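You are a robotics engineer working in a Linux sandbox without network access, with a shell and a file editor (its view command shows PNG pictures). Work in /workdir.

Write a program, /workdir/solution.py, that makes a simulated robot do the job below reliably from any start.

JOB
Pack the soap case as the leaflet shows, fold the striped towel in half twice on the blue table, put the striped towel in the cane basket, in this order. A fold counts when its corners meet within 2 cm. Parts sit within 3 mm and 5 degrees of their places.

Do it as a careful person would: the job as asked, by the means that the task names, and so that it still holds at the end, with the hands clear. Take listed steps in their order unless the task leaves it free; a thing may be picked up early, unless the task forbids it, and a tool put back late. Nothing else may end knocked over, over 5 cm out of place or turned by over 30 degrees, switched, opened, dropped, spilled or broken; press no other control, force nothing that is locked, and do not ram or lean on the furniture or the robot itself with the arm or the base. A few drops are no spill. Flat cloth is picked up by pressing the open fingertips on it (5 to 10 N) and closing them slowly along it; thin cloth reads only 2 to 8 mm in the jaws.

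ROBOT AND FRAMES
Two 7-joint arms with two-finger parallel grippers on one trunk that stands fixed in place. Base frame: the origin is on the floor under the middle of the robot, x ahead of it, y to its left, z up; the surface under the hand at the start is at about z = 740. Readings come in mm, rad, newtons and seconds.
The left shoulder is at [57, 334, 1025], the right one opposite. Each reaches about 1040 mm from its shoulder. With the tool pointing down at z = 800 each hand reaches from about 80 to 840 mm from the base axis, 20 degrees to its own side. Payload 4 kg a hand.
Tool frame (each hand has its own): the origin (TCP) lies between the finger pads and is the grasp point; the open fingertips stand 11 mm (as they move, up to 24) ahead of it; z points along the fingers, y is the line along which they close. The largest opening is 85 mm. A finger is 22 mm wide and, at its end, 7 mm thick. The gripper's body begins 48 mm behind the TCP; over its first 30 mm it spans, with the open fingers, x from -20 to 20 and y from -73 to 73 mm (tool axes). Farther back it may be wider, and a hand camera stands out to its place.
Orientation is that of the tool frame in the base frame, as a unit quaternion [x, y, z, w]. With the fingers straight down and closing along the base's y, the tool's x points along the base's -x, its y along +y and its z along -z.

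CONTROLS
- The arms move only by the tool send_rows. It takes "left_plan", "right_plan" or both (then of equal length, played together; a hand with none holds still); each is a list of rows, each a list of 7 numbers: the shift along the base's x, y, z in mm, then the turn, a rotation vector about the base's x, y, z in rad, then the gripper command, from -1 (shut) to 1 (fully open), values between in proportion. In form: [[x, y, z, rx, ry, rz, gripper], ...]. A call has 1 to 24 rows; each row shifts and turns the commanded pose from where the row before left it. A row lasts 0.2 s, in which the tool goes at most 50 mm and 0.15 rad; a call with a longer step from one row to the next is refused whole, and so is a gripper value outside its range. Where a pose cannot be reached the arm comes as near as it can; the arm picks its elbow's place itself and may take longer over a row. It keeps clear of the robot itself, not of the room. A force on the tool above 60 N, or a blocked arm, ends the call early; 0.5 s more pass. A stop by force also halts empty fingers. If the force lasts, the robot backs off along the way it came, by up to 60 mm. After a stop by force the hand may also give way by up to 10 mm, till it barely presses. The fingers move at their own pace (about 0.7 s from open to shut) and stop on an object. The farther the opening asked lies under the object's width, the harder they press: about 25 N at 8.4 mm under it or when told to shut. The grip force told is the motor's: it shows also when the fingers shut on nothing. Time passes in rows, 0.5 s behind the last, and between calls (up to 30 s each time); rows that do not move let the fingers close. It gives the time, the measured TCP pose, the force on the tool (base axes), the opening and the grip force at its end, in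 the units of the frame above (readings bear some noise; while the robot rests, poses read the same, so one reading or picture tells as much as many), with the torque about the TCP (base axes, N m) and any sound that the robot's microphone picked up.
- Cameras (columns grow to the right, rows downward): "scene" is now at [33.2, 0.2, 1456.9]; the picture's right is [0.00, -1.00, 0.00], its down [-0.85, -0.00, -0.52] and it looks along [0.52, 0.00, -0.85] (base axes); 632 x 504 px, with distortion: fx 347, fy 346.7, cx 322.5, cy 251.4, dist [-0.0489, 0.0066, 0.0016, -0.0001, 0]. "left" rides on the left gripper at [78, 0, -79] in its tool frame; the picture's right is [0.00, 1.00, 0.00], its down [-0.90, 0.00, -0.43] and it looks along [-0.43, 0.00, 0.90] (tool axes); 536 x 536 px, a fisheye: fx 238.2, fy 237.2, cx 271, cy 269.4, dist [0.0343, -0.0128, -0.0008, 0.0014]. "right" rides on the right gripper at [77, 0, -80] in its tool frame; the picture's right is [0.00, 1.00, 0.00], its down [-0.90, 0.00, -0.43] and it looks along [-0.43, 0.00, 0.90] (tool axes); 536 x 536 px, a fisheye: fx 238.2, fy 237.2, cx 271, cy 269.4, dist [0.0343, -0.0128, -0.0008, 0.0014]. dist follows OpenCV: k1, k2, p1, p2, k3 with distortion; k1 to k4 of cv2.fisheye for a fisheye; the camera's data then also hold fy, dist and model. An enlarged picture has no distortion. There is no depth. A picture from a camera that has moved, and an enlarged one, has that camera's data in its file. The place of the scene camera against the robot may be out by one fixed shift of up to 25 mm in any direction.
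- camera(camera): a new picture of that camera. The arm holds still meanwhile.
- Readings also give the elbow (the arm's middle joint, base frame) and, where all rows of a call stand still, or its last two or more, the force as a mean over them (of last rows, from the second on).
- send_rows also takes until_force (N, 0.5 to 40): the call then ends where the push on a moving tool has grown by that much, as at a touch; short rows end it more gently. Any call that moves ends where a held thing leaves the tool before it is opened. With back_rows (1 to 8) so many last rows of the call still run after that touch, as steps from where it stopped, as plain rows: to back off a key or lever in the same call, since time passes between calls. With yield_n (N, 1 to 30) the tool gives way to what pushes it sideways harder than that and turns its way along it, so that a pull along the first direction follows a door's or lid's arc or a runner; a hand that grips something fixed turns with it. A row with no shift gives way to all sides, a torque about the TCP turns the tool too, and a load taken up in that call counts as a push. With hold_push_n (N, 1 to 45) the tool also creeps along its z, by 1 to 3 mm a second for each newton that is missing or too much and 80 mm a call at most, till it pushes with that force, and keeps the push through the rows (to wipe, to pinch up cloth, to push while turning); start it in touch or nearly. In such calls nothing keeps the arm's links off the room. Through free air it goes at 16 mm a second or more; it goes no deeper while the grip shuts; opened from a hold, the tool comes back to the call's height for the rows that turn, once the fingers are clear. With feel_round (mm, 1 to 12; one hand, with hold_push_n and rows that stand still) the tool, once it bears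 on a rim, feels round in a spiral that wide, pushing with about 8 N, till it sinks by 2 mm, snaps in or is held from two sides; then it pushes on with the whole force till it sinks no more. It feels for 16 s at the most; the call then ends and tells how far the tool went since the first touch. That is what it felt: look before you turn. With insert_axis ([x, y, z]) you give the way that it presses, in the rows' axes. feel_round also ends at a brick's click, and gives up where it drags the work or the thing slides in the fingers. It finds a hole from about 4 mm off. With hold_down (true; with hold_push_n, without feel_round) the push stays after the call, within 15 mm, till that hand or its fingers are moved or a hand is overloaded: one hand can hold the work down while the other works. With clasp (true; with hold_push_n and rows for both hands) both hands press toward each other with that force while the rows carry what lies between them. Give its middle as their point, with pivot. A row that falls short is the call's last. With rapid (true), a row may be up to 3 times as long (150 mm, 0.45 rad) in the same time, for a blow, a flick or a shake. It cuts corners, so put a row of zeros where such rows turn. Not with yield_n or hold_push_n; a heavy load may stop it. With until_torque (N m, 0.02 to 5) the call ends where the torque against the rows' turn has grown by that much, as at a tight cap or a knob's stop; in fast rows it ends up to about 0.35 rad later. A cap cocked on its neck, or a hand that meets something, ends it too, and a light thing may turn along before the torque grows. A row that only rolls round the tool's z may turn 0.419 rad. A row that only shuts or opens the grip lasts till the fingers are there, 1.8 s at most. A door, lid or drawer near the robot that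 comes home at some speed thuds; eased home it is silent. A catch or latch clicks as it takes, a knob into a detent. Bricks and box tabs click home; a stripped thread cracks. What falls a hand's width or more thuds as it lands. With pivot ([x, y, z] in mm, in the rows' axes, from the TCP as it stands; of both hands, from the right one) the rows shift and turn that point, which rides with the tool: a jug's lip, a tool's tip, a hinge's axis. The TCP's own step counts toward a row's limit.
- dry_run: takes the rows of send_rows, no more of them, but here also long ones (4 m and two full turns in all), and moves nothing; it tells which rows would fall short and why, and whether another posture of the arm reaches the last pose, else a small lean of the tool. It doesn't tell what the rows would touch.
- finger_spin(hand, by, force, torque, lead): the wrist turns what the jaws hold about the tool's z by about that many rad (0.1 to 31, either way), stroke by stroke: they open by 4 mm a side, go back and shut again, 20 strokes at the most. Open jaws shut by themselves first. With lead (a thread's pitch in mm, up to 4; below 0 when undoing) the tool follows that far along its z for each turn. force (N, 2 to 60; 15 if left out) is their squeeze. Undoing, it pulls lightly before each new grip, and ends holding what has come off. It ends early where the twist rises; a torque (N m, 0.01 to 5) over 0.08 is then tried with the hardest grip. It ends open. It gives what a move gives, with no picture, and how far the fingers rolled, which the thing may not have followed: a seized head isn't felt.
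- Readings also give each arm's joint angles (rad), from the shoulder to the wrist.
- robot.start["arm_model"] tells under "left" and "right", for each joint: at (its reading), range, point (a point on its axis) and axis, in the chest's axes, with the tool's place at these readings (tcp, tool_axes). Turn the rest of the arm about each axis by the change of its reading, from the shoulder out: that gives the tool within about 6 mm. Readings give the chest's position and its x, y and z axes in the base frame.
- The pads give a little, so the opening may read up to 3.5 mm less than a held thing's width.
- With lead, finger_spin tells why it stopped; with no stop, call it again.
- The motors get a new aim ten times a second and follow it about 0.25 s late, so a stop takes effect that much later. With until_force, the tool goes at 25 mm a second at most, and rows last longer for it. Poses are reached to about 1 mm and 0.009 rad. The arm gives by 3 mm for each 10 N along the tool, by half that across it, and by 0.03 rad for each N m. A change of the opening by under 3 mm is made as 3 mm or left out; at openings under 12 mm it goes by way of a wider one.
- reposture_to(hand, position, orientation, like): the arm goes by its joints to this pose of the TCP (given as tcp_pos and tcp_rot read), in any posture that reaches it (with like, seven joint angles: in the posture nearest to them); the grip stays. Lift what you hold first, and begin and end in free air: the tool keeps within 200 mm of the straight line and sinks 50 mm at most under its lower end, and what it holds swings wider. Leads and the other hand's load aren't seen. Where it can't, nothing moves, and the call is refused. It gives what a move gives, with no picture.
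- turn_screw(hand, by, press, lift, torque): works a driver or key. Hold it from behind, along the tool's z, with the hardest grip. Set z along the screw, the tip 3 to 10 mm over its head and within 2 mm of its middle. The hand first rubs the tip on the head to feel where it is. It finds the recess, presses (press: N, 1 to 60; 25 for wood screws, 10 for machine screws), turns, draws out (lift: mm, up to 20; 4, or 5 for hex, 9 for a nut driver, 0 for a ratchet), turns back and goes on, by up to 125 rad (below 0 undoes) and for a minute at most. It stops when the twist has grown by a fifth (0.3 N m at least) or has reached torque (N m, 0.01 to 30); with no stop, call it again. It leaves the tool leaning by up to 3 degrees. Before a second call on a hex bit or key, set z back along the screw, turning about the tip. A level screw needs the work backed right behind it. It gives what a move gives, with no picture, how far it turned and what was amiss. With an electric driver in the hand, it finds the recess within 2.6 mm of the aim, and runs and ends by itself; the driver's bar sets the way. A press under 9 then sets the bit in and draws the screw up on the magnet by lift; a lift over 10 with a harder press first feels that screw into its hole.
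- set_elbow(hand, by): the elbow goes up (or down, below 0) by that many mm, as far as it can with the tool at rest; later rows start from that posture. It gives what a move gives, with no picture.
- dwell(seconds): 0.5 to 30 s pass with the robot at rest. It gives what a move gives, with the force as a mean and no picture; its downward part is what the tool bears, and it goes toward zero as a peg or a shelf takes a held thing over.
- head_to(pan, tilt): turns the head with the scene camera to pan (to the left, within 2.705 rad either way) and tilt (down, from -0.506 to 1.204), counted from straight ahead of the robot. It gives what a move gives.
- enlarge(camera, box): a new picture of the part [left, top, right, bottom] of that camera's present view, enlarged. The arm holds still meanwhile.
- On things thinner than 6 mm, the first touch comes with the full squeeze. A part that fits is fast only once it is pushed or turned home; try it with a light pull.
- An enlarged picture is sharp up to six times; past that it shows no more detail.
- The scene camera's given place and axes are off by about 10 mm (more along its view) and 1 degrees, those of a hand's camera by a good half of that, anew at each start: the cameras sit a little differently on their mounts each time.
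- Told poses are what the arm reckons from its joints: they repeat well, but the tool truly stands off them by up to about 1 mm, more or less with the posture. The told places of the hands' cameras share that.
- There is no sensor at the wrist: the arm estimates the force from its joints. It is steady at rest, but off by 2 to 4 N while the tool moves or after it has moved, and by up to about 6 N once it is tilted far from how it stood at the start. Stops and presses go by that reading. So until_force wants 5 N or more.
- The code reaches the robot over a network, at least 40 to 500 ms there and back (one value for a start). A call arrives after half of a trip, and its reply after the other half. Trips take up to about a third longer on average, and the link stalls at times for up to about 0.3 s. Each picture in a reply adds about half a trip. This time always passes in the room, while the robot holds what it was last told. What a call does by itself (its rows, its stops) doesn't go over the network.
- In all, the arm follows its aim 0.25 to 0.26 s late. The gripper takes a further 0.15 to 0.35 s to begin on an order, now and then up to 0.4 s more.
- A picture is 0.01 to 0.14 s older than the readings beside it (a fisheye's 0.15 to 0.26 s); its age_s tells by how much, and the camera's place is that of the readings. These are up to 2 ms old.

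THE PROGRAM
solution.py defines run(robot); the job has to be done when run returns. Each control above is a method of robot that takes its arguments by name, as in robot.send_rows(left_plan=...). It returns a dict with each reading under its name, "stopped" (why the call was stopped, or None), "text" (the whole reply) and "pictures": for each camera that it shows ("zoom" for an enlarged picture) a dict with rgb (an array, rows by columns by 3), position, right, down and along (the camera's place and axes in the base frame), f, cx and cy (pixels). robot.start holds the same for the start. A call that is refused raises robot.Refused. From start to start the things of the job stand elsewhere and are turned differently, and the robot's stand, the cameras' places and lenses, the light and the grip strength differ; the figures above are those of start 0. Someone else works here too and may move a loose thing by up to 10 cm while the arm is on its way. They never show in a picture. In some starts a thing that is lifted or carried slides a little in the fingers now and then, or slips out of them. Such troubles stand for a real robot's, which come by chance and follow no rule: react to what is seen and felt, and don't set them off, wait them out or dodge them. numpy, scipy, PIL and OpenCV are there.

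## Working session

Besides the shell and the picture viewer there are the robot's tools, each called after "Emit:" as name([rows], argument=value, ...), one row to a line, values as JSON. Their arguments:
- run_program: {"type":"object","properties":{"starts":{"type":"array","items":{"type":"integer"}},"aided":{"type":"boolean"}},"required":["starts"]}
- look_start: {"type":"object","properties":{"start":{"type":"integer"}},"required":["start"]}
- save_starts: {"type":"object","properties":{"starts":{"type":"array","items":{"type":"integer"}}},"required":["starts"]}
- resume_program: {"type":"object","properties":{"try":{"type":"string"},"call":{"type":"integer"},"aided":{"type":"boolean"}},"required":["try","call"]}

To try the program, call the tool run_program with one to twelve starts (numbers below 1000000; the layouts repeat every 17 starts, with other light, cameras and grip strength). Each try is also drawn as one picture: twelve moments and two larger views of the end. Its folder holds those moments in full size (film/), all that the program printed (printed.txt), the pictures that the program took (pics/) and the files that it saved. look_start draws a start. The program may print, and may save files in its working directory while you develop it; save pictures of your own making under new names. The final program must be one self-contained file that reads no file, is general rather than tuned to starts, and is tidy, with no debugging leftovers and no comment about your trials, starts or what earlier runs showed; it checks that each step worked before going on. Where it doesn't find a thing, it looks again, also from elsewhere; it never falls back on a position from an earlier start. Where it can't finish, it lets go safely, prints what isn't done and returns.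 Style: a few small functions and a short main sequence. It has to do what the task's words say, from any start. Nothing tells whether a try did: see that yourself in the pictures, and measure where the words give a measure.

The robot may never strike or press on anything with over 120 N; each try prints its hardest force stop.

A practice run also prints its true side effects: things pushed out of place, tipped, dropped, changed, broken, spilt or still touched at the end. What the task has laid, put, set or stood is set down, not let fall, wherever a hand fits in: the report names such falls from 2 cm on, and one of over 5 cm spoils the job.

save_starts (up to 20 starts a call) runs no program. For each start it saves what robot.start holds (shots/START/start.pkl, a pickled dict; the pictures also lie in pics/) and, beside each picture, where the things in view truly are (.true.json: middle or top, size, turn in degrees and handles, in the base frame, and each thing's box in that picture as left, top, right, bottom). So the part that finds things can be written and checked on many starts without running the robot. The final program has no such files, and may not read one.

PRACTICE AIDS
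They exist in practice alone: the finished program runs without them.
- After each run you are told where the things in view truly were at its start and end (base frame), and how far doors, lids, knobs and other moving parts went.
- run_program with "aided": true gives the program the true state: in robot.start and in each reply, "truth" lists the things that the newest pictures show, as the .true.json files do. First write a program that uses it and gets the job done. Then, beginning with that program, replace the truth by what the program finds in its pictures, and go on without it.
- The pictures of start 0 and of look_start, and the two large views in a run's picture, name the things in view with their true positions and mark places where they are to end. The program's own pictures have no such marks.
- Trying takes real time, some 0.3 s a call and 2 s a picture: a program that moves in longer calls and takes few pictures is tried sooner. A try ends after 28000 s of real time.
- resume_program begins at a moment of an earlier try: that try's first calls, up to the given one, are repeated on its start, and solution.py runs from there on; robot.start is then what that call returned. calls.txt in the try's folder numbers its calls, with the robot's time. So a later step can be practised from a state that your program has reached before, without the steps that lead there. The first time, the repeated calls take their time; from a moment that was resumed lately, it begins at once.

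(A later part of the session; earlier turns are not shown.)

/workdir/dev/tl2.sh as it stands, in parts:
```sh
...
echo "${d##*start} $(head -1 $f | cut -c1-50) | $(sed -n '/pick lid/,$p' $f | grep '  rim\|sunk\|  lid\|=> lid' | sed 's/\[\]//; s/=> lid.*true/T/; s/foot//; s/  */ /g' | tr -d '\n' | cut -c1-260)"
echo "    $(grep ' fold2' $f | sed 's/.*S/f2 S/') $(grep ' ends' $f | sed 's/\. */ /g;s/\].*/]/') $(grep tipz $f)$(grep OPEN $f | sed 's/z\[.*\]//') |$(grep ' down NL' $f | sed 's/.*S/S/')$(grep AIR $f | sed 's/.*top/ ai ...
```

Emit:
run_program(starts=[4500,4501,4502,4503,4504,4505,4506,4507,4508,4509,4510,4511])

```text
start 4500: the program ran to its end; ended at 343 s after 194 calls; force stops 0; side effects: none; picture: runs/061_start4500/film.png
truly, at the start (base frame, mm): copper soap case middle [561.0, 268.0, 756.0], turned -88.0 degrees; soap strainer middle [438.0, 326.0, 761.0], turned -87.0 degrees; laurel soap middle [561.0, 397.0, 757.0], turned -87.0 degrees; rose soap middle [515.0, 510.0, 757.0], turned -37.0 degrees; pumice stone middle [653.0, 439.0, 757.0], turned -3.0 degrees; henna pot middle [718.0, 461.0, 757.0], turned -87.0 degrees; copper case lid middle [671.0, 265.0, 769.0], turned -89.0 degrees; striped towel middle [604.0, -62.0, 741.0], its own corners [[438.0, 128.0, 741.0], [485.0, -270.0, 741.0], [761.0, -247.0, 741.0], [714.0, 151.0, 741.0]], 100% lying open; blue table top [700.0, -20.0, 740.0], turned -90.0 degrees; hamam basket top [653.0, -432.0, 745.0], turned -103.0 degrees; cane basket middle [653.0, -432.0, 760.0], turned -103.0 degrees; leaflet middle [875.0, 137.0, 873.0], turned -95.0 degrees
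truly, at the end (base frame, mm): copper soap case middle [565.0, 264.0, 756.0], turned -88.0 degrees; soap strainer middle [566.0, 264.0, 765.0], turned -88.0 degrees; laurel soap middle [564.0, 325.0, 767.0], turned -88.0 degrees; copper case lid middle [566.0, 263.0, 791.0], turned -88.0 degrees; striped towel middle [673.0, -428.0, 751.0], its own corners [[580.0, -371.0, 746.0], [572.0, -384.0, 751.0], [575.0, -377.0, 749.0], [579.0, -387.0, 748.0]], 25% lying open; blue table top [700.0, -20.0, 740.0], turned -90.0 degrees; hamam basket top [653.0, -432.0, 745.0], turned -103.0 degrees; cane basket middle [653.0, -432.0, 760.0], turned -103.0 degrees
Trying again: the strainer is not in the jaws.
The job is done.

start 4501: the program ran to its end; ended at 373 s after 185 calls; force stops 0; side effects: none; picture: runs/061_start4501/film.png
truly, at the start (base frame, mm): copper soap case middle [553.0, 304.0, 756.0], turned -85.0 degrees; soap strainer middle [430.0, 349.0, 761.0], turned -88.0 degrees; laurel soap middle [608.0, 453.0, 757.0], turned 169.0 degrees; rose soap middle [679.0, 470.0, 757.0], turned -117.0 degrees; pumice stone middle [594.0, 539.0, 757.0], turned -21.0 degrees; henna pot middle [511.0, 464.0, 757.0], turned 57.0 degrees; copper case lid middle [670.0, 315.0, 769.0], turned -90.0 degrees; striped towel middle [594.0, -16.0, 741.0], its own corners [[430.0, 176.0, 741.0], [473.0, -223.0, 741.0], [749.0, -203.0, 741.0], [706.0, 195.0, 741.0]], 100% lying open; blue table top [700.0, 30.0, 740.0], turned -90.0 degrees; hamam basket top [562.0, -390.0, 745.0], turned -71.0 degrees; leaflet middle [885.0, 197.0, 873.0], turned -82.0 degrees
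truly, at the end (base frame, mm): copper soap case middle [556.0, 301.0, 756.0], turned -85.0 degrees; soap strainer middle [556.0, 300.0, 765.0], turned -85.0 degrees; laurel soap middle [549.0, 361.0, 767.0], turned 96.0 degrees; henna pot middle [561.0, 238.0, 767.0], turned 49.0 degrees; copper case lid middle [557.0, 300.0, 791.0], turned -85.0 degrees; striped towel middle [570.0, -368.0, 752.0], its own corners [[474.0, -342.0, 746.0], [464.0, -357.0, 749.0], [473.0, -341.0, 748.0], [472.0, -354.0, 747.0]], 25% lying open; blue table top [700.0, 30.0, 740.0], turned -90.0 degrees; hamam basket top [562.0, -390.0, 745.0], turned -71.0 degrees; cane basket middle [562.0, -390.0, 760.0], turned -71.0 degrees
The job is done.

start 4502: the program ran to its end; ended at 342 s after 180 calls; force stops 0; side effects: none; picture: runs/061_start4502/film.png
truly, at the start (base frame, mm): copper soap case middle [592.0, 254.0, 756.0], turned -84.0 degrees; soap strainer middle [454.0, 246.0, 761.0], turned -87.0 degrees; laurel soap middle [557.0, 419.0, 757.0], turned 50.0 degrees; rose soap middle [572.0, 507.0, 757.0], turned -144.0 degrees; pumice stone middle [659.0, 467.0, 757.0], turned 88.0 degrees; henna pot middle [437.0, 391.0, 757.0], turned 78.0 degrees; copper case lid middle [754.0, 284.0, 769.0], turned -83.0 degrees; striped towel middle [599.0, -44.0, 741.0], its own corners [[452.0, 162.0, 741.0], [460.0, -239.0, 741.0], [737.0, -244.0, 741.0], [729.0, 157.0, 741.0]], 100% lying open; blue table top [750.0, -20.0, 740.0], turned -90.0 degrees; hamam basket top [732.0, -414.0, 745.0], turned -101.0 degrees
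truly, at the end (base frame, mm): copper soap case middle [607.0, 255.0, 756.0], turned -78.0 degrees; soap strainer middle [608.0, 254.0, 765.0], turned -78.0 degrees; laurel soap middle [594.0, 315.0, 767.0], turned 102.0 degrees; copper case lid middle [608.0, 255.0, 791.0], turned -78.0 degrees; striped towel middle [748.0, -413.0, 751.0], its own corners [[664.0, -337.0, 746.0], [661.0, -346.0, 751.0], [660.0, -343.0, 749.0], [661.0, -351.0, 748.0]], 27% lying open; blue table top [750.0, -20.0, 740.0], turned -90.0 degrees; hamam basket top [732.0, -414.0, 745.0], turned -101.0 degrees; cane basket middle [732.0, -414.0, 760.0], turned -101.0 degrees
The job is done.

start 4503: the program ran to its end; ended at 445 s after 205 calls; force stops 0; side effects: none; picture: runs/061_start4503/film.png
truly, at the start (base frame, mm): copper soap case middle [604.0, 310.0, 756.0], turned -89.0 degrees; soap strainer middle [493.0, 261.0, 761.0], turned -92.0 degrees; laurel soap middle [717.0, 521.0, 757.0], turned 150.0 degrees; rose soap middle [499.0, 386.0, 757.0], turned -113.0 degrees; pumice stone middle [774.0, 414.0, 757.0], turned 88.0 degrees; henna pot middle [572.0, 513.0, 757.0], turned -79.0 degrees; copper case lid middle [748.0, 261.0, 769.0], turned -89.0 degrees; striped towel middle [652.0, -54.0, 741.0], its own corners [[501.0, 149.0, 741.0], [517.0, -252.0, 741.0], [794.0, -252.0, 741.0], [778.0, 149.0, 741.0]], 100% lying open; blue table top [750.0, -20.0, 740.0], turned -90.0 degrees; hamam basket top [651.0, -405.0, 745.0], turned -101.0 degrees
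truly, at the end (base frame, mm): copper soap case middle [608.0, 307.0, 756.0], turned -89.0 degrees; soap strainer middle [608.0, 307.0, 765.0], turned -88.0 degrees; rose soap middle [609.0, 328.0, 767.0], turned -89.0 degrees; copper case lid middle [608.0, 307.0, 791.0], turned -88.0 degrees; striped towel middle [678.0, -395.0, 752.0], its own corners [[588.0, -329.0, 746.0], [581.0, -342.0, 753.0], [583.0, -333.0, 749.0], [585.0, -341.0, 748.0]], 27% lying open; blue table top [750.0, -20.0, 740.0], turned -90.0 degrees; hamam basket top [651.0, -405.0, 745.0], turned -101.0 degrees; cane basket middle [651.0, -405.0, 760.0], turned -101.0 degrees
The job is done.

start 4504: the program ran to its end; ended at 369 s after 177 calls; force stops 0; side effects: none; picture: runs/061_start4504/film.png
truly, at the start (base frame, mm): copper soap case middle [591.0, 302.0, 756.0], turned -89.0 degrees; soap strainer middle [437.0, 235.0, 761.0], turned 119.0 degrees; laurel soap middle [458.0, 396.0, 757.0], turned 101.0 degrees; rose soap middle [537.0, 437.0, 757.0], turned 122.0 degrees; pumice stone middle [455.0, 482.0, 757.0], turned 86.0 degrees; henna pot middle [618.0, 509.0, 757.0], turned -173.0 degrees; copper case lid middle [708.0, 363.0, 769.0], turned -80.0 degrees; striped towel middle [586.0, -70.0, 741.0], its own corners [[445.0, 139.0, 741.0], [443.0, -262.0, 741.0], [720.0, -274.0, 741.0], [722.0, 127.0, 741.0]], 100% lying open; blue table top [700.0, -20.0, 740.0], turned -90.0 degrees; hamam basket top [576.0, -428.0, 745.0], turned -91.0 degrees; cane basket middle [576.0, -428.0, 760.0], turned -91.0 degrees
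truly, at the end (base frame, mm): copper soap case middle [594.0, 298.0, 756.0], turned -89.0 degrees; soap strainer middle [594.0, 298.0, 765.0], turned 91.0 degrees; rose soap middle [593.0, 320.0, 767.0], turned 91.0 degrees; pumice stone middle [594.0, 274.0, 767.0], turned 74.0 degrees; henna pot middle [595.0, 235.0, 767.0], turned 175.0 degrees; copper case lid middle [594.0, 298.0, 791.0], turned -89.0 degrees; striped towel middle [584.0, -412.0, 750.0], its own corners [[487.0, -356.0, 746.0], [482.0, -366.0, 751.0], [485.0, -359.0, 749.0], [487.0, -368.0, 748.0]], 26% lying open; blue table top [700.0, -20.0, 740.0], turned -90.0 degrees; hamam basket top [577.0, -428.0, 745.0], turned -91.0 degrees; cane basket middle [577.0, -428.0, 760.0], turned -91.0 degrees
The job is done.

start 4505: the program ran to its end; ended at 349 s after 173 calls; force stops 0; side effects: none; picture: runs/061_start4505/film.png
truly, at the start (base frame, mm): copper soap case middle [551.0, 253.0, 756.0], turned -86.0 degrees; soap strainer middle [434.0, 226.0, 761.0], turned -87.0 degrees; laurel soap middle [609.0, 496.0, 757.0], turned 88.0 degrees; rose soap middle [688.0, 474.0, 757.0], turned 161.0 degrees; pumice stone middle [716.0, 380.0, 757.0], turned -65.0 degrees; henna pot middle [366.0, 207.0, 757.0], turned 81.0 degrees; copper case lid middle [733.0, 247.0, 769.0], turned -90.0 degrees; striped towel middle [547.0, -65.0, 741.0], its own corners [[410.0, 145.0, 748.0], [401.0, -255.0, 741.0], [678.0, -270.0, 741.0], [686.0, 131.0, 741.0]], 100% lying open; blue table top [700.0, -20.0, 740.0], turned -90.0 degrees; hamam basket top [604.0, -418.0, 745.0], turned -89.0 degrees; cane basket middle [604.0, -418.0, 760.0], turned -89.0 degrees
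truly, at the end (base frame, mm): copper soap case middle [555.0, 249.0, 756.0], turned -86.0 degrees; soap strainer middle [555.0, 249.0, 765.0], turned -86.0 degrees; laurel soap middle [550.0, 311.0, 767.0], turned 94.0 degrees; rose soap middle [554.0, 270.0, 767.0], turned 94.0 degrees; copper case lid middle [555.0, 249.0, 791.0], turned -86.0 degrees; striped towel middle [622.0, -406.0, 752.0], its own corners [[536.0, -339.0, 746.0], [538.0, -351.0, 750.0], [541.0, -342.0, 750.0], [542.0, -355.0, 748.0]], 25% lying open; blue table top [700.0, -20.0, 740.0], turned -90.0 degrees; hamam basket top [604.0, -418.0, 745.0], turned -89.0 degrees; cane basket middle [604.0, -418.0, 760.0], turned -89.0 degrees
The job is done.

start 4506: the program ran to its end; ended at 339 s after 176 calls; force stops 0; side effects: none; picture: runs/061_start4506/film.png
truly, at the start (base frame, mm): copper soap case middle [564.0, 273.0, 756.0], turned -94.0 degrees; soap strainer middle [435.0, 306.0, 761.0], turned -103.0 degrees; laurel soap middle [773.0, 286.0, 757.0], turned 14.0 degrees; rose soap middle [566.0, 430.0, 757.0], turned -101.0 degrees; pumice stone middle [734.0, 440.0, 757.0], turned 49.0 degrees; henna pot middle [675.0, 502.0, 757.0], turned -1.0 degrees; copper case lid middle [678.0, 273.0, 769.0], turned -85.0 degrees; striped towel middle [596.0, -67.0, 741.0], its own corners [[427.0, 121.0, 741.0], [480.0, -276.0, 741.0], [756.0, -250.0, 741.0], [703.0, 147.0, 741.0]], 100% lying open; blue table top [700.0, -20.0, 740.0], turned -90.0 degrees; hamam basket top [542.0, -417.0, 745.0], turned -85.0 degrees; cane basket middle [542.0, -417.0, 760.0], turned -85.0 degrees
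truly, at the end (base frame, mm): copper soap case middle [566.0, 268.0, 756.0], turned -93.0 degrees; soap strainer middle [567.0, 268.0, 765.0], turned -93.0 degrees; rose soap middle [568.0, 290.0, 767.0], turned -94.0 degrees; copper case lid middle [567.0, 268.0, 791.0], turned -93.0 degrees; striped towel middle [578.0, -403.0, 752.0], its own corners [[589.0, -314.0, 746.0], [465.0, -376.0, 750.0], [468.0, -369.0, 747.0], [472.0, -380.0, 746.0]], 28% lying open; blue table top [700.0, -20.0, 740.0], turned -90.0 degrees; hamam basket top [542.0, -417.0, 745.0], turned -85.0 degrees; cane basket middle [542.0, -417.0, 760.0], turned -85.0 degrees
The job is done.

start 4507: the program ran to its end; ended at 383 s after 176 calls; force stops 0; side effects: none; picture: runs/061_start4507/film.png
truly, at the start (base frame, mm): copper soap case middle [592.0, 217.0, 756.0], turned -88.0 degrees; soap strainer middle [460.0, 210.0, 761.0], turned -83.0 degrees; laurel soap middle [662.0, 383.0, 757.0], turned -109.0 degrees; rose soap middle [531.0, 425.0, 757.0], turned -54.0 degrees; pumice stone middle [444.0, 364.0, 757.0], turned 18.0 degrees; henna pot middle [701.0, 440.0, 757.0], turned 90.0 degrees; copper case lid middle [752.0, 269.0, 769.0], turned -87.0 degrees; striped towel middle [599.0, -119.0, 741.0], its own corners [[448.0, 84.0, 741.0], [464.0, -317.0, 741.0], [742.0, -316.0, 741.0], [725.0, 85.0, 741.0]], 100% lying open; blue table top [750.0, -70.0, 740.0], turned -90.0 degrees; hamam basket top [655.0, -466.0, 745.0], turned -81.0 degrees
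truly, at the end (base frame, mm): copper soap case middle [596.0, 213.0, 756.0], turned -88.0 degrees; soap strainer middle [596.0, 213.0, 765.0], turned -88.0 degrees; copper case lid middle [596.0, 213.0, 791.0], turned -88.0 degrees; striped towel middle [670.0, -452.0, 750.0], its own corners [[566.0, -414.0, 746.0], [565.0, -426.0, 751.0], [564.0, -416.0, 749.0], [567.0, -422.0, 748.0]], 27% lying open; blue table top [750.0, -70.0, 740.0], turned -90.0 degrees; hamam basket top [655.0, -466.0, 745.0], turned -81.0 degrees; cane basket middle [655.0, -466.0, 760.0], turned -81.0 degrees
The job is done.

start 4508: the program ran to its end; ended at 367 s after 183 calls; force stops 0; side effects: none; picture: runs/061_start4508/film.png
truly, at the start (base frame, mm): copper soap case middle [598.0, 331.0, 756.0], turned -93.0 degrees; soap strainer middle [463.0, 303.0, 761.0], turned 115.0 degrees; laurel soap middle [531.0, 466.0, 757.0], turned -72.0 degrees; rose soap middle [514.0, 555.0, 757.0], turned -40.0 degrees; pumice stone middle [610.0, 552.0, 757.0], turned 90.0 degrees; henna pot middle [444.0, 484.0, 757.0], turned 111.0 degrees; copper case lid middle [746.0, 337.0, 769.0], turned -100.0 degrees; striped towel middle [653.0, -6.0, 741.0], its own corners [[502.0, 197.0, 741.0], [518.0, -204.0, 741.0], [796.0, -203.0, 741.0], [779.0, 197.0, 741.0]], 100% lying open; blue table top [750.0, 30.0, 740.0], turned -90.0 degrees; hamam basket top [573.0, -345.0, 745.0], turned -84.0 degrees; cane basket middle [573.0, -345.0, 760.0], turned -84.0 degrees
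truly, at the end (base frame, mm): copper soap case middle [602.0, 334.0, 756.0], turned -93.0 degrees; soap strainer middle [603.0, 334.0, 765.0], turned 87.0 degrees; laurel soap middle [607.0, 396.0, 767.0], turned -93.0 degrees; copper case lid middle [603.0, 334.0, 791.0], turned -93.0 degrees; striped towel middle [596.0, -330.0, 753.0], its own corners [[514.0, -279.0, 746.0], [505.0, -289.0, 750.0], [506.0, -283.0, 749.0], [514.0, -292.0, 747.0]], 25% lying open; blue table top [750.0, 30.0, 740.0], turned -90.0 degrees; hamam basket top [573.0, -345.0, 745.0], turned -84.0 degrees; cane basket middle [573.0, -345.0, 760.0], turned -84.0 degrees
The job is done.

start 4509: the program ran to its end; ended at 214 s after 125 calls; force stops 0; side effects: none; picture: runs/061_start4509/film.png
truly, at the start (base frame, mm): copper soap case middle [604.0, 452.0, 756.0], turned -171.0 degrees; soap strainer middle [535.0, 155.0, 761.0], turned 7.0 degrees; laurel soap middle [531.0, 298.0, 757.0], turned -133.0 degrees; rose soap middle [756.0, 441.0, 757.0], turned 122.0 degrees; pumice stone middle [808.0, 344.0, 757.0], turned -121.0 degrees; henna pot middle [732.0, 341.0, 757.0], turned 23.0 degrees; copper case lid middle [719.0, 194.0, 769.0], turned 88.0 degrees; striped towel middle [620.0, -111.0, 741.0], its own corners [[466.0, 90.0, 741.0], [488.0, -311.0, 741.0], [765.0, -306.0, 741.0], [743.0, 95.0, 741.0]], 100% lying open; blue table top [750.0, -70.0, 740.0], turned -90.0 degrees; hamam basket top [683.0, -460.0, 745.0], turned -87.0 degrees; cane basket middle [683.0, -460.0, 760.0], turned -87.0 degrees
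truly, at the end (base frame, mm): copper soap case middle [605.0, 452.0, 756.0], turned -171.0 degrees; soap strainer middle [605.0, 452.0, 765.0], turned 9.0 degrees; laurel soap middle [666.0, 462.0, 767.0], turned 9.0 degrees; rose soap middle [627.0, 456.0, 767.0], turned -170.0 degrees; pumice stone middle [583.0, 448.0, 767.0], turned 12.0 degrees; henna pot middle [732.0, 341.0, 757.0], turned 23.0 degrees; copper case lid middle [719.0, 194.0, 769.0], turned 88.0 degrees; striped towel middle [620.0, -111.0, 741.0], its own corners [[466.0, 90.0, 741.0], [488.0, -311.0, 741.0], [765.0, -306.0, 741.0], [743.0, 95.0, 741.0]], 100% lying open; blue table top [750.0, -70.0, 740.0], turned -90.0 degrees; hamam basket top [683.0, -460.0, 745.0], turned -87.0 degrees; cane basket middle [683.0, -460.0, 760.0], turned -87.0 degrees
Stopped: the pumice stone is not in its place. Not done: pack the soap case, fold the towel twice, put the towel in the basket.

start 4510: the program ran to its end; ended at 351 s after 177 calls; force stops 0; side effects: none; picture: runs/061_start4510/film.png
truly, at the start (base frame, mm): copper soap case middle [550.0, 194.0, 756.0], turned 87.0 degrees; soap strainer middle [416.0, 240.0, 761.0], turned -97.0 degrees; laurel soap middle [443.0, 425.0, 757.0], turned -107.0 degrees; rose soap middle [628.0, 340.0, 757.0], turned -164.0 degrees; pumice stone middle [716.0, 350.0, 757.0], turned -43.0 degrees; henna pot middle [512.0, 373.0, 757.0], turned 172.0 degrees; copper case lid middle [685.0, 169.0, 769.0], turned -70.0 degrees; striped towel middle [536.0, -146.0, 741.0], its own corners [[374.0, 48.0, 741.0], [412.0, -351.0, 741.0], [689.0, -335.0, 741.0], [649.0, 63.0, 741.0]], 100% lying open; blue table top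 [700.0, -120.0, 740.0], turned -90.0 degrees; hamam basket top [624.0, -521.0, 745.0], turned -67.0 degrees
truly, at the end (base frame, mm): copper soap case middle [553.0, 191.0, 756.0], turned 87.0 degrees; soap strainer middle [552.0, 192.0, 765.0], turned -93.0 degrees; laurel soap middle [555.0, 252.0, 767.0], turned -93.0 degrees; rose soap middle [553.0, 214.0, 767.0], turned -93.0 degrees; henna pot middle [549.0, 128.0, 767.0], turned 156.0 degrees; copper case lid middle [553.0, 191.0, 791.0], turned -93.0 degrees; striped towel middle [644.0, -497.0, 752.0], its own corners [[551.0, -474.0, 746.0], [545.0, -483.0, 750.0], [546.0, -475.0, 749.0], [553.0, -486.0, 747.0]], 25% lying open; blue table top [700.0, -120.0, 740.0], turned -90.0 degrees; hamam basket top [625.0, -521.0, 745.0], turned -67.0 degrees; cane basket middle [625.0, -521.0, 760.0], turned -67.0 degrees
The job is done.

start 4511: the program ran to its end; ended at 349 s after 179 calls; force stops 0; side effects: none; picture: runs/061_start4511/film.png
truly, at the start (base frame, mm): copper soap case middle [564.0, 241.0, 756.0], turned -85.0 degrees; soap strainer middle [410.0, 264.0, 761.0], turned -81.0 degrees; laurel soap middle [719.0, 509.0, 757.0], turned 87.0 degrees; rose soap middle [678.0, 423.0, 757.0], turned 146.0 degrees; pumice stone middle [522.0, 395.0, 757.0], turned 14.0 degrees; henna pot middle [439.0, 457.0, 757.0], turned 161.0 degrees; copper case lid middle [727.0, 264.0, 769.0], turned -77.0 degrees; striped towel middle [563.0, -69.0, 741.0], its own corners [[407.0, 130.0, 741.0], [433.0, -270.0, 741.0], [710.0, -263.0, 741.0], [685.0, 137.0, 741.0]], 100% lying open; blue table top [700.0, -20.0, 740.0], turned -90.0 degrees; hamam basket top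 [618.0, -430.0, 745.0], turned -64.0 degrees; cane basket middle [618.0, -430.0, 760.0], turned -64.0 degrees
truly, at the end (base frame, mm): copper soap case middle [569.0, 239.0, 756.0], turned -85.0 degrees; soap strainer middle [569.0, 239.0, 765.0], turned -85.0 degrees; rose soap middle [567.0, 262.0, 767.0], turned 96.0 degrees; pumice stone middle [572.0, 215.0, 767.0], turned 6.0 degrees; henna pot middle [575.0, 175.0, 767.0], turned 153.0 degrees; copper case lid middle [569.0, 238.0, 791.0], turned -85.0 degrees; striped towel middle [644.0, -399.0, 754.0], its own corners [[549.0, -368.0, 746.0], [540.0, -388.0, 747.0], [544.0, -377.0, 749.0], [550.0, -382.0, 747.0]], 25% lying open; blue table top [700.0, -20.0, 740.0], turned -90.0 degrees; hamam basket top [618.0, -430.0, 745.0], turned -64.0 degrees; cane basket middle [618.0, -430.0, 760.0], turned -64.0 degrees
The job is done.
```

```bash
cd /workdir; sed -n '62,128p' runs/061_start4509/calls.txt | cut -c1-110; ls runs/061_start4509/pics | tail -24 | tr '\n' ' '
```

```text
62 117.8 s send_rows
63 117.9 s camera
64 119.3 s send_rows
65 121.2 s send_rows
66 123.2 s send_rows
67 125.1 s send_rows
68 129.6 s send_rows
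69 129.8 s camera
70 131.7 s send_rows
71 132.8 s send_rows
72 135.6 s send_rows
73 137.1 s send_rows
74 138.8 s send_rows
75 140.1 s send_rows
76 141.6 s send_rows
77 141.8 s camera
78 143.4 s send_rows
79 145.1 s send_rows
80 147.0 s send_rows
81 148.2 s send_rows
82 150.2 s send_rows
83 151.8 s send_rows
84 153.1 s send_rows
85 154.6 s send_rows
86 154.8 s camera
87 156.4 s send_rows
88 158.1 s send_rows
89 160.0 s send_rows
90 161.5 s send_rows
91 163.4 s send_rows
92 165.5 s send_rows
93 166.7 s send_rows
94 168.2 s send_rows
95 168.4 s camera
96 170.2 s send_rows
97 171.7 s send_rows
98 173.5 s send_rows
99 175.0 s send_rows
100 177.1 s send_rows
101 178.8 s send_rows
102 180.1 s send_rows
103 181.6 s send_rows
104 181.8 s camera
105 183.4 s send_rows
106 185.1 s send_rows
107 187.4 s send_rows
108 188.7 s send_rows
109 190.6 s send_rows
110 192.3 s send_rows
111 193.6 s send_rows
112 195.0 s send_rows
113 195.2 s camera
114 196.9 s send_rows
115 198.6 s send_rows
116 200.6 s send_rows
117 201.9 s send_rows
118 204.0 s send_rows
119 205.6 s send_rows
120 206.9 s send_rows
121 208.4 s send_rows
122 208.6 s camera
123 209.9 s send_rows
124 212.2 s send_rows
125 213.8 s send_rows
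058_left.json 058_left.png 060_left.json 060_left.png 068_left.json 068_left.png 078_left.json 078_left.png 080_left.json 080_left.png 088_left.json 088_left.png 097_left.json 097_left.png 108_left.json 108_left.png 118_left.json 118_left.png 129_left.json 129_left.png 139_left.json 139_left.png 149_left.json 149_left.png 
```

View /workdir/runs/061_start4506/film.png

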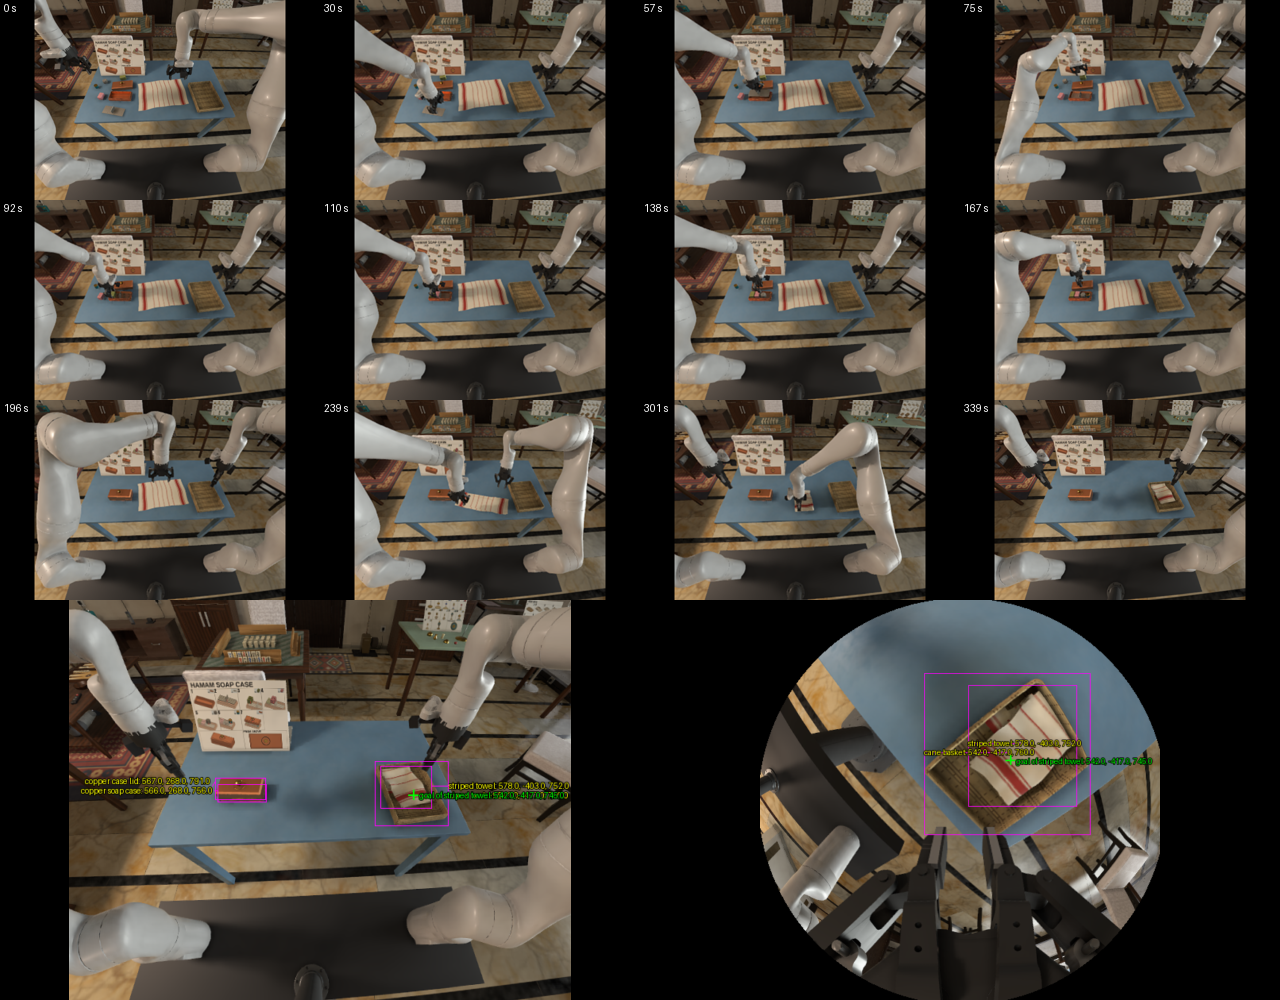

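```bash
cd /workdir; cat > dev/pics.py <<'E'
import sys,glob,cv2,numpy as np
# pics.py RUN START N [cols] : the last N pictures of a try
d='runs/%s_start%s/pics/'%(sys.argv[1],sys.argv[2]); F=sorted(glob.glob(d+'*.png')); a=sys.argv[3]
F=eval('F[%s]'%a); cols=int(sys.argv[4]) if len(sys.argv)>4 else 3
ims=[]
for f in F:
    im=cv2.resize(cv2.imread(f),(536,536)); cv2.putText(im,f.split('/')[-1],(2,16),0,.6,(0,255,255),1); ims.append(im)
while len(ims)%cols: ims.append(ims[0]*0)
cv2.imwrite('my/a1.png',np.vstack([np.hstack(ims[i:i+cols]) for i in range(0,len(ims),cols)]))
E
python3 dev/pics.py 061 4506 -6:
```

```text
(no output)
```

View /workdir/my/a1.png

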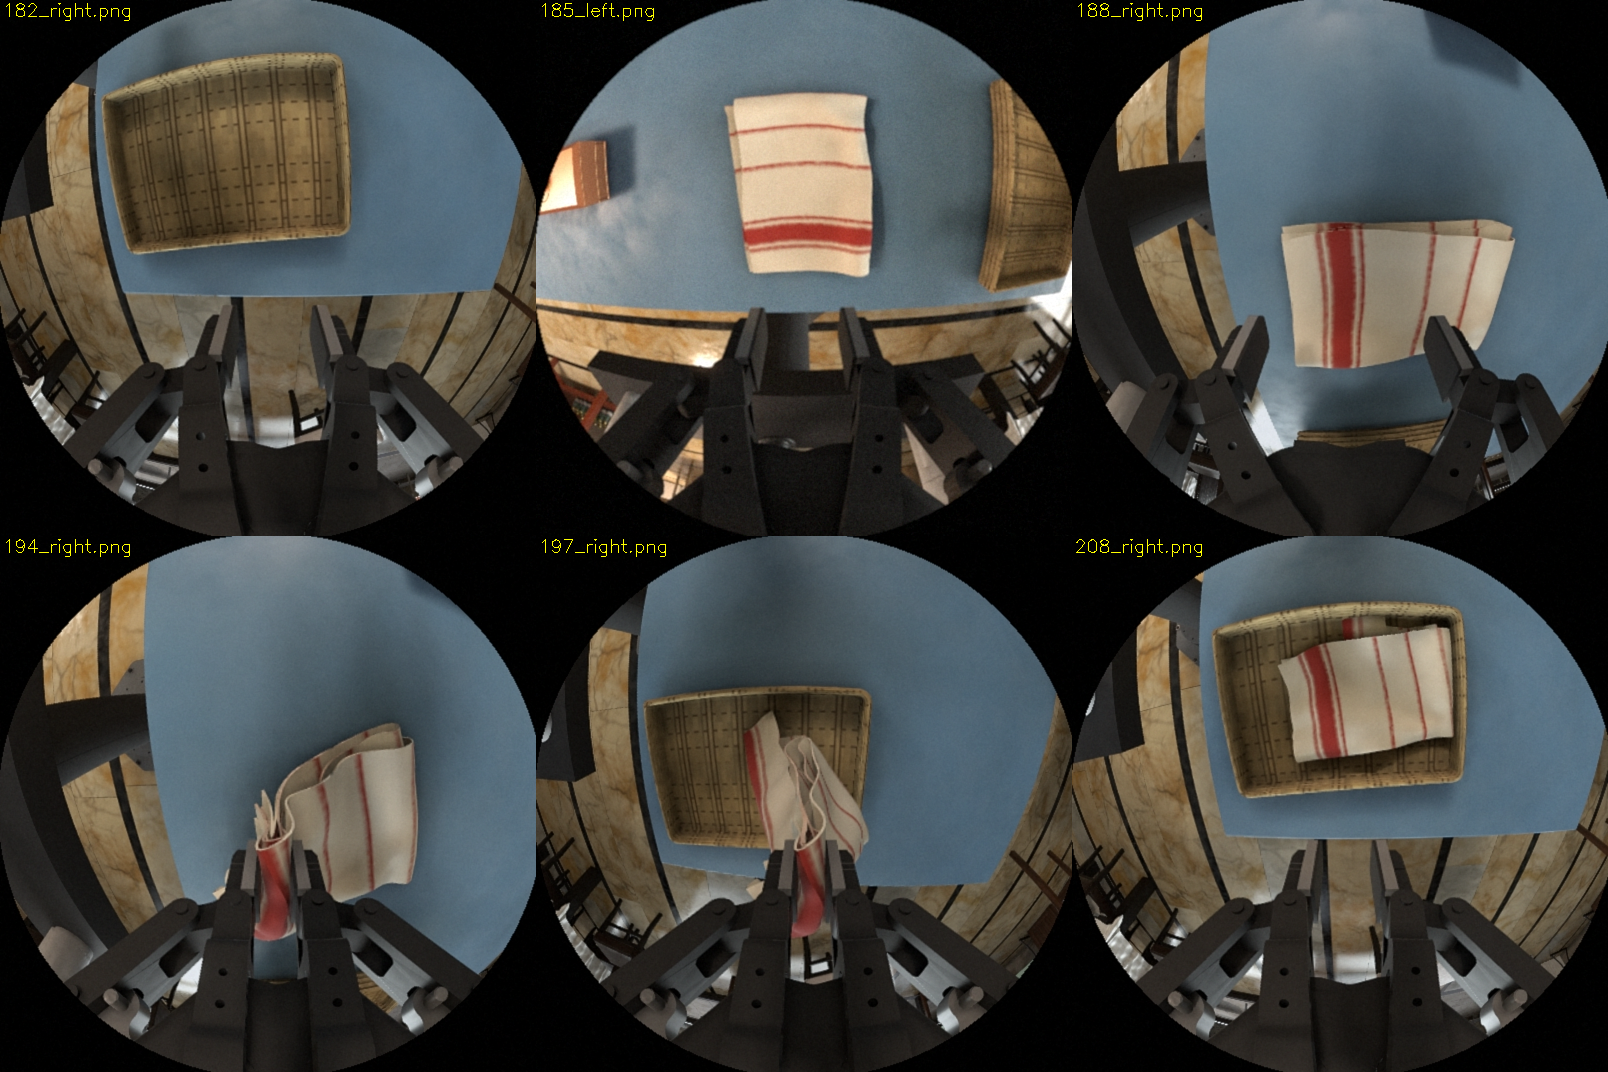

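```bash
cd /workdir; for r in 056 057 058; do for d in $(ls -d runs/${r}_start* | sort -t t -k3 -V); do f=$d/log.txt; echo "$r ${d##*start} $(grep ' fold2' $f | sed 's/.*S/S/') | $(grep 'pinch' $f | tail -n +3 | sed 's/.*pinch//' | tr '\n' ' ') $(grep hang3 $f | sed 's/.*hang3//; s/ [NF][LR]//g;s/top.*S/S/' | tr '\n' ' ') $(grep END $f | sed 's/.*S/END/')"; done; done | cut -c1-150
```

```text
056 3672 S 13 |  (10.0, 22.2)  (5,1,159)(-3,-2,165)(-1,7,164)(0,-5,161) S 12  END 11
056 3690 S 10 |  (7.5, 20.4)  (4,4,159)(-3,-6,165)(-1,4,164)(1,-2,161) S 14  END 8
056 3708 S 11 |  (13.6, 25.0)  (1,3,159)(-1,-3,164)(0,5,163)(1,-4,160) S 10  END 11
056 3726 S 12 |  (13.7, 26.8)  (2,3,161)(-3,-4,163)(0,4,163)(2,-4,161) S 9  END 10
056 3744 S 12 |  (13.2, 38.4)  (-53,-13,0)(44,-2,158)(48,8,160)(-39,8,13) S 190  END 222
056 3762 S 8 |  (9.2, 20.3)  (6,2,163)(-5,-2,167)(-4,2,166)(4,-2,164) S 13  END 12
056 3781 S 12 |  (12.4, 37.3)  (6,6,152)(-4,-6,161)(-2,6,159)(0,-4,156) S 17  END 15
056 3799 S 9 |  (8.4, 23.3)  (2,5,174)(-4,-4,170)(0,2,173)(2,-2,174) S 11  END 16
056 3817 S 11 |  (7.3, 33.6)  (2,4,169)(-2,-4,166)(0,0,169)(0,-2,170) S 9  END 40
056 3835 S 11 |  (7.5, 25.3)  (6,5,158)(-4,-4,163)(-2,1,162)(0,-2,162) S 14  END 13
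056 3856  |   
056 3875 S 13 |  (13.6, 28.6)  (2,9,162)(-3,-6,165)(0,2,163)(2,-4,164) S 16  END 17
057 3876 S 14 |  (8.1, 31.0)   END 13
057 3894 S 8 |  (7.9, 17.4)   END 7
057 3912 S 10 |  (12.2, 18.8)   END 9
057 3930 S 13 |  (7.5, 29.6)   END 14
057 3948  |   
057 3966 S 15 |  (86.1, 1.9)   
057 3984 S 9 |  (7.2, 24.8)   END 33
057 4002  |   
057 4020 S 10 |  (12.4, 42.3)   END 11
057 4038  |   
057 4056 S 10 |  (7.3, 34.9)   END 10
057 4074 S 13 |  (9.2, 25.5)   END 55
058 4092 S 10 |  (13.5, 34.2)   END 14
058 4110 S 10 |  (14.7, 32.9)   END 145
058 4128 S 14 |  (2.5, 23.8) (3.2, 26.1)  (14.1, 25.2)   END 32
058 4146 S 9 |  (14.0, 27.7)   END 13
058 4164 S 11 |  (14.8, 32.8)   END 13
058 4165 S 14 |  (7.3, 31.5)   END 26
058 4186 S 15 |  (8.0, 18.2)   END 13
058 4206 S 11 |  (13.3, 37.7)   END 12
058 4225 S 13 |  (14.7, 20.7)   END 25
058 4244 S 11 |  (6.4, 14.7)   END 79
058 4255  |   
058 4273 S 13 |  (13.3, 36.3)   END 33
```

```bash
cd /workdir; cat > dev/t22.py <<'E'
import sys,glob,cv2,numpy as np
# zoom on the jaws in the picture at 60 mm lift (3rd last right picture) for the given runs
ims=[]
for run in sys.argv[1:]:
  for d in sorted(glob.glob('runs/%s_start*'%run)):
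    F=sorted(glob.glob(d+'/pics/*right.png'))
    if len(F)<6: continue
    im=cv2.imread(F[-3])[215:415,190:370]; im=cv2.resize(im,None,fx=1.45,fy=1.45,interpolation=cv2.INTER_CUBIC); im=np.uint8(np.clip(im*(200/np.percentile(im,99)),0,255)); cv2.putText(im,d[-4:],(2,16),0,.6,(0,255,255),1); ims.append(im)
cols=6
while len(ims)%cols: ims.append(ims[0]*0)
cv2.imwrite('my/a1.png',np.vstack([np.hstack(ims[i:i+cols]) for i in range(0,len(ims),cols)]))
E
python3 dev/t22.py 060 061
```

```text
(no output)
```

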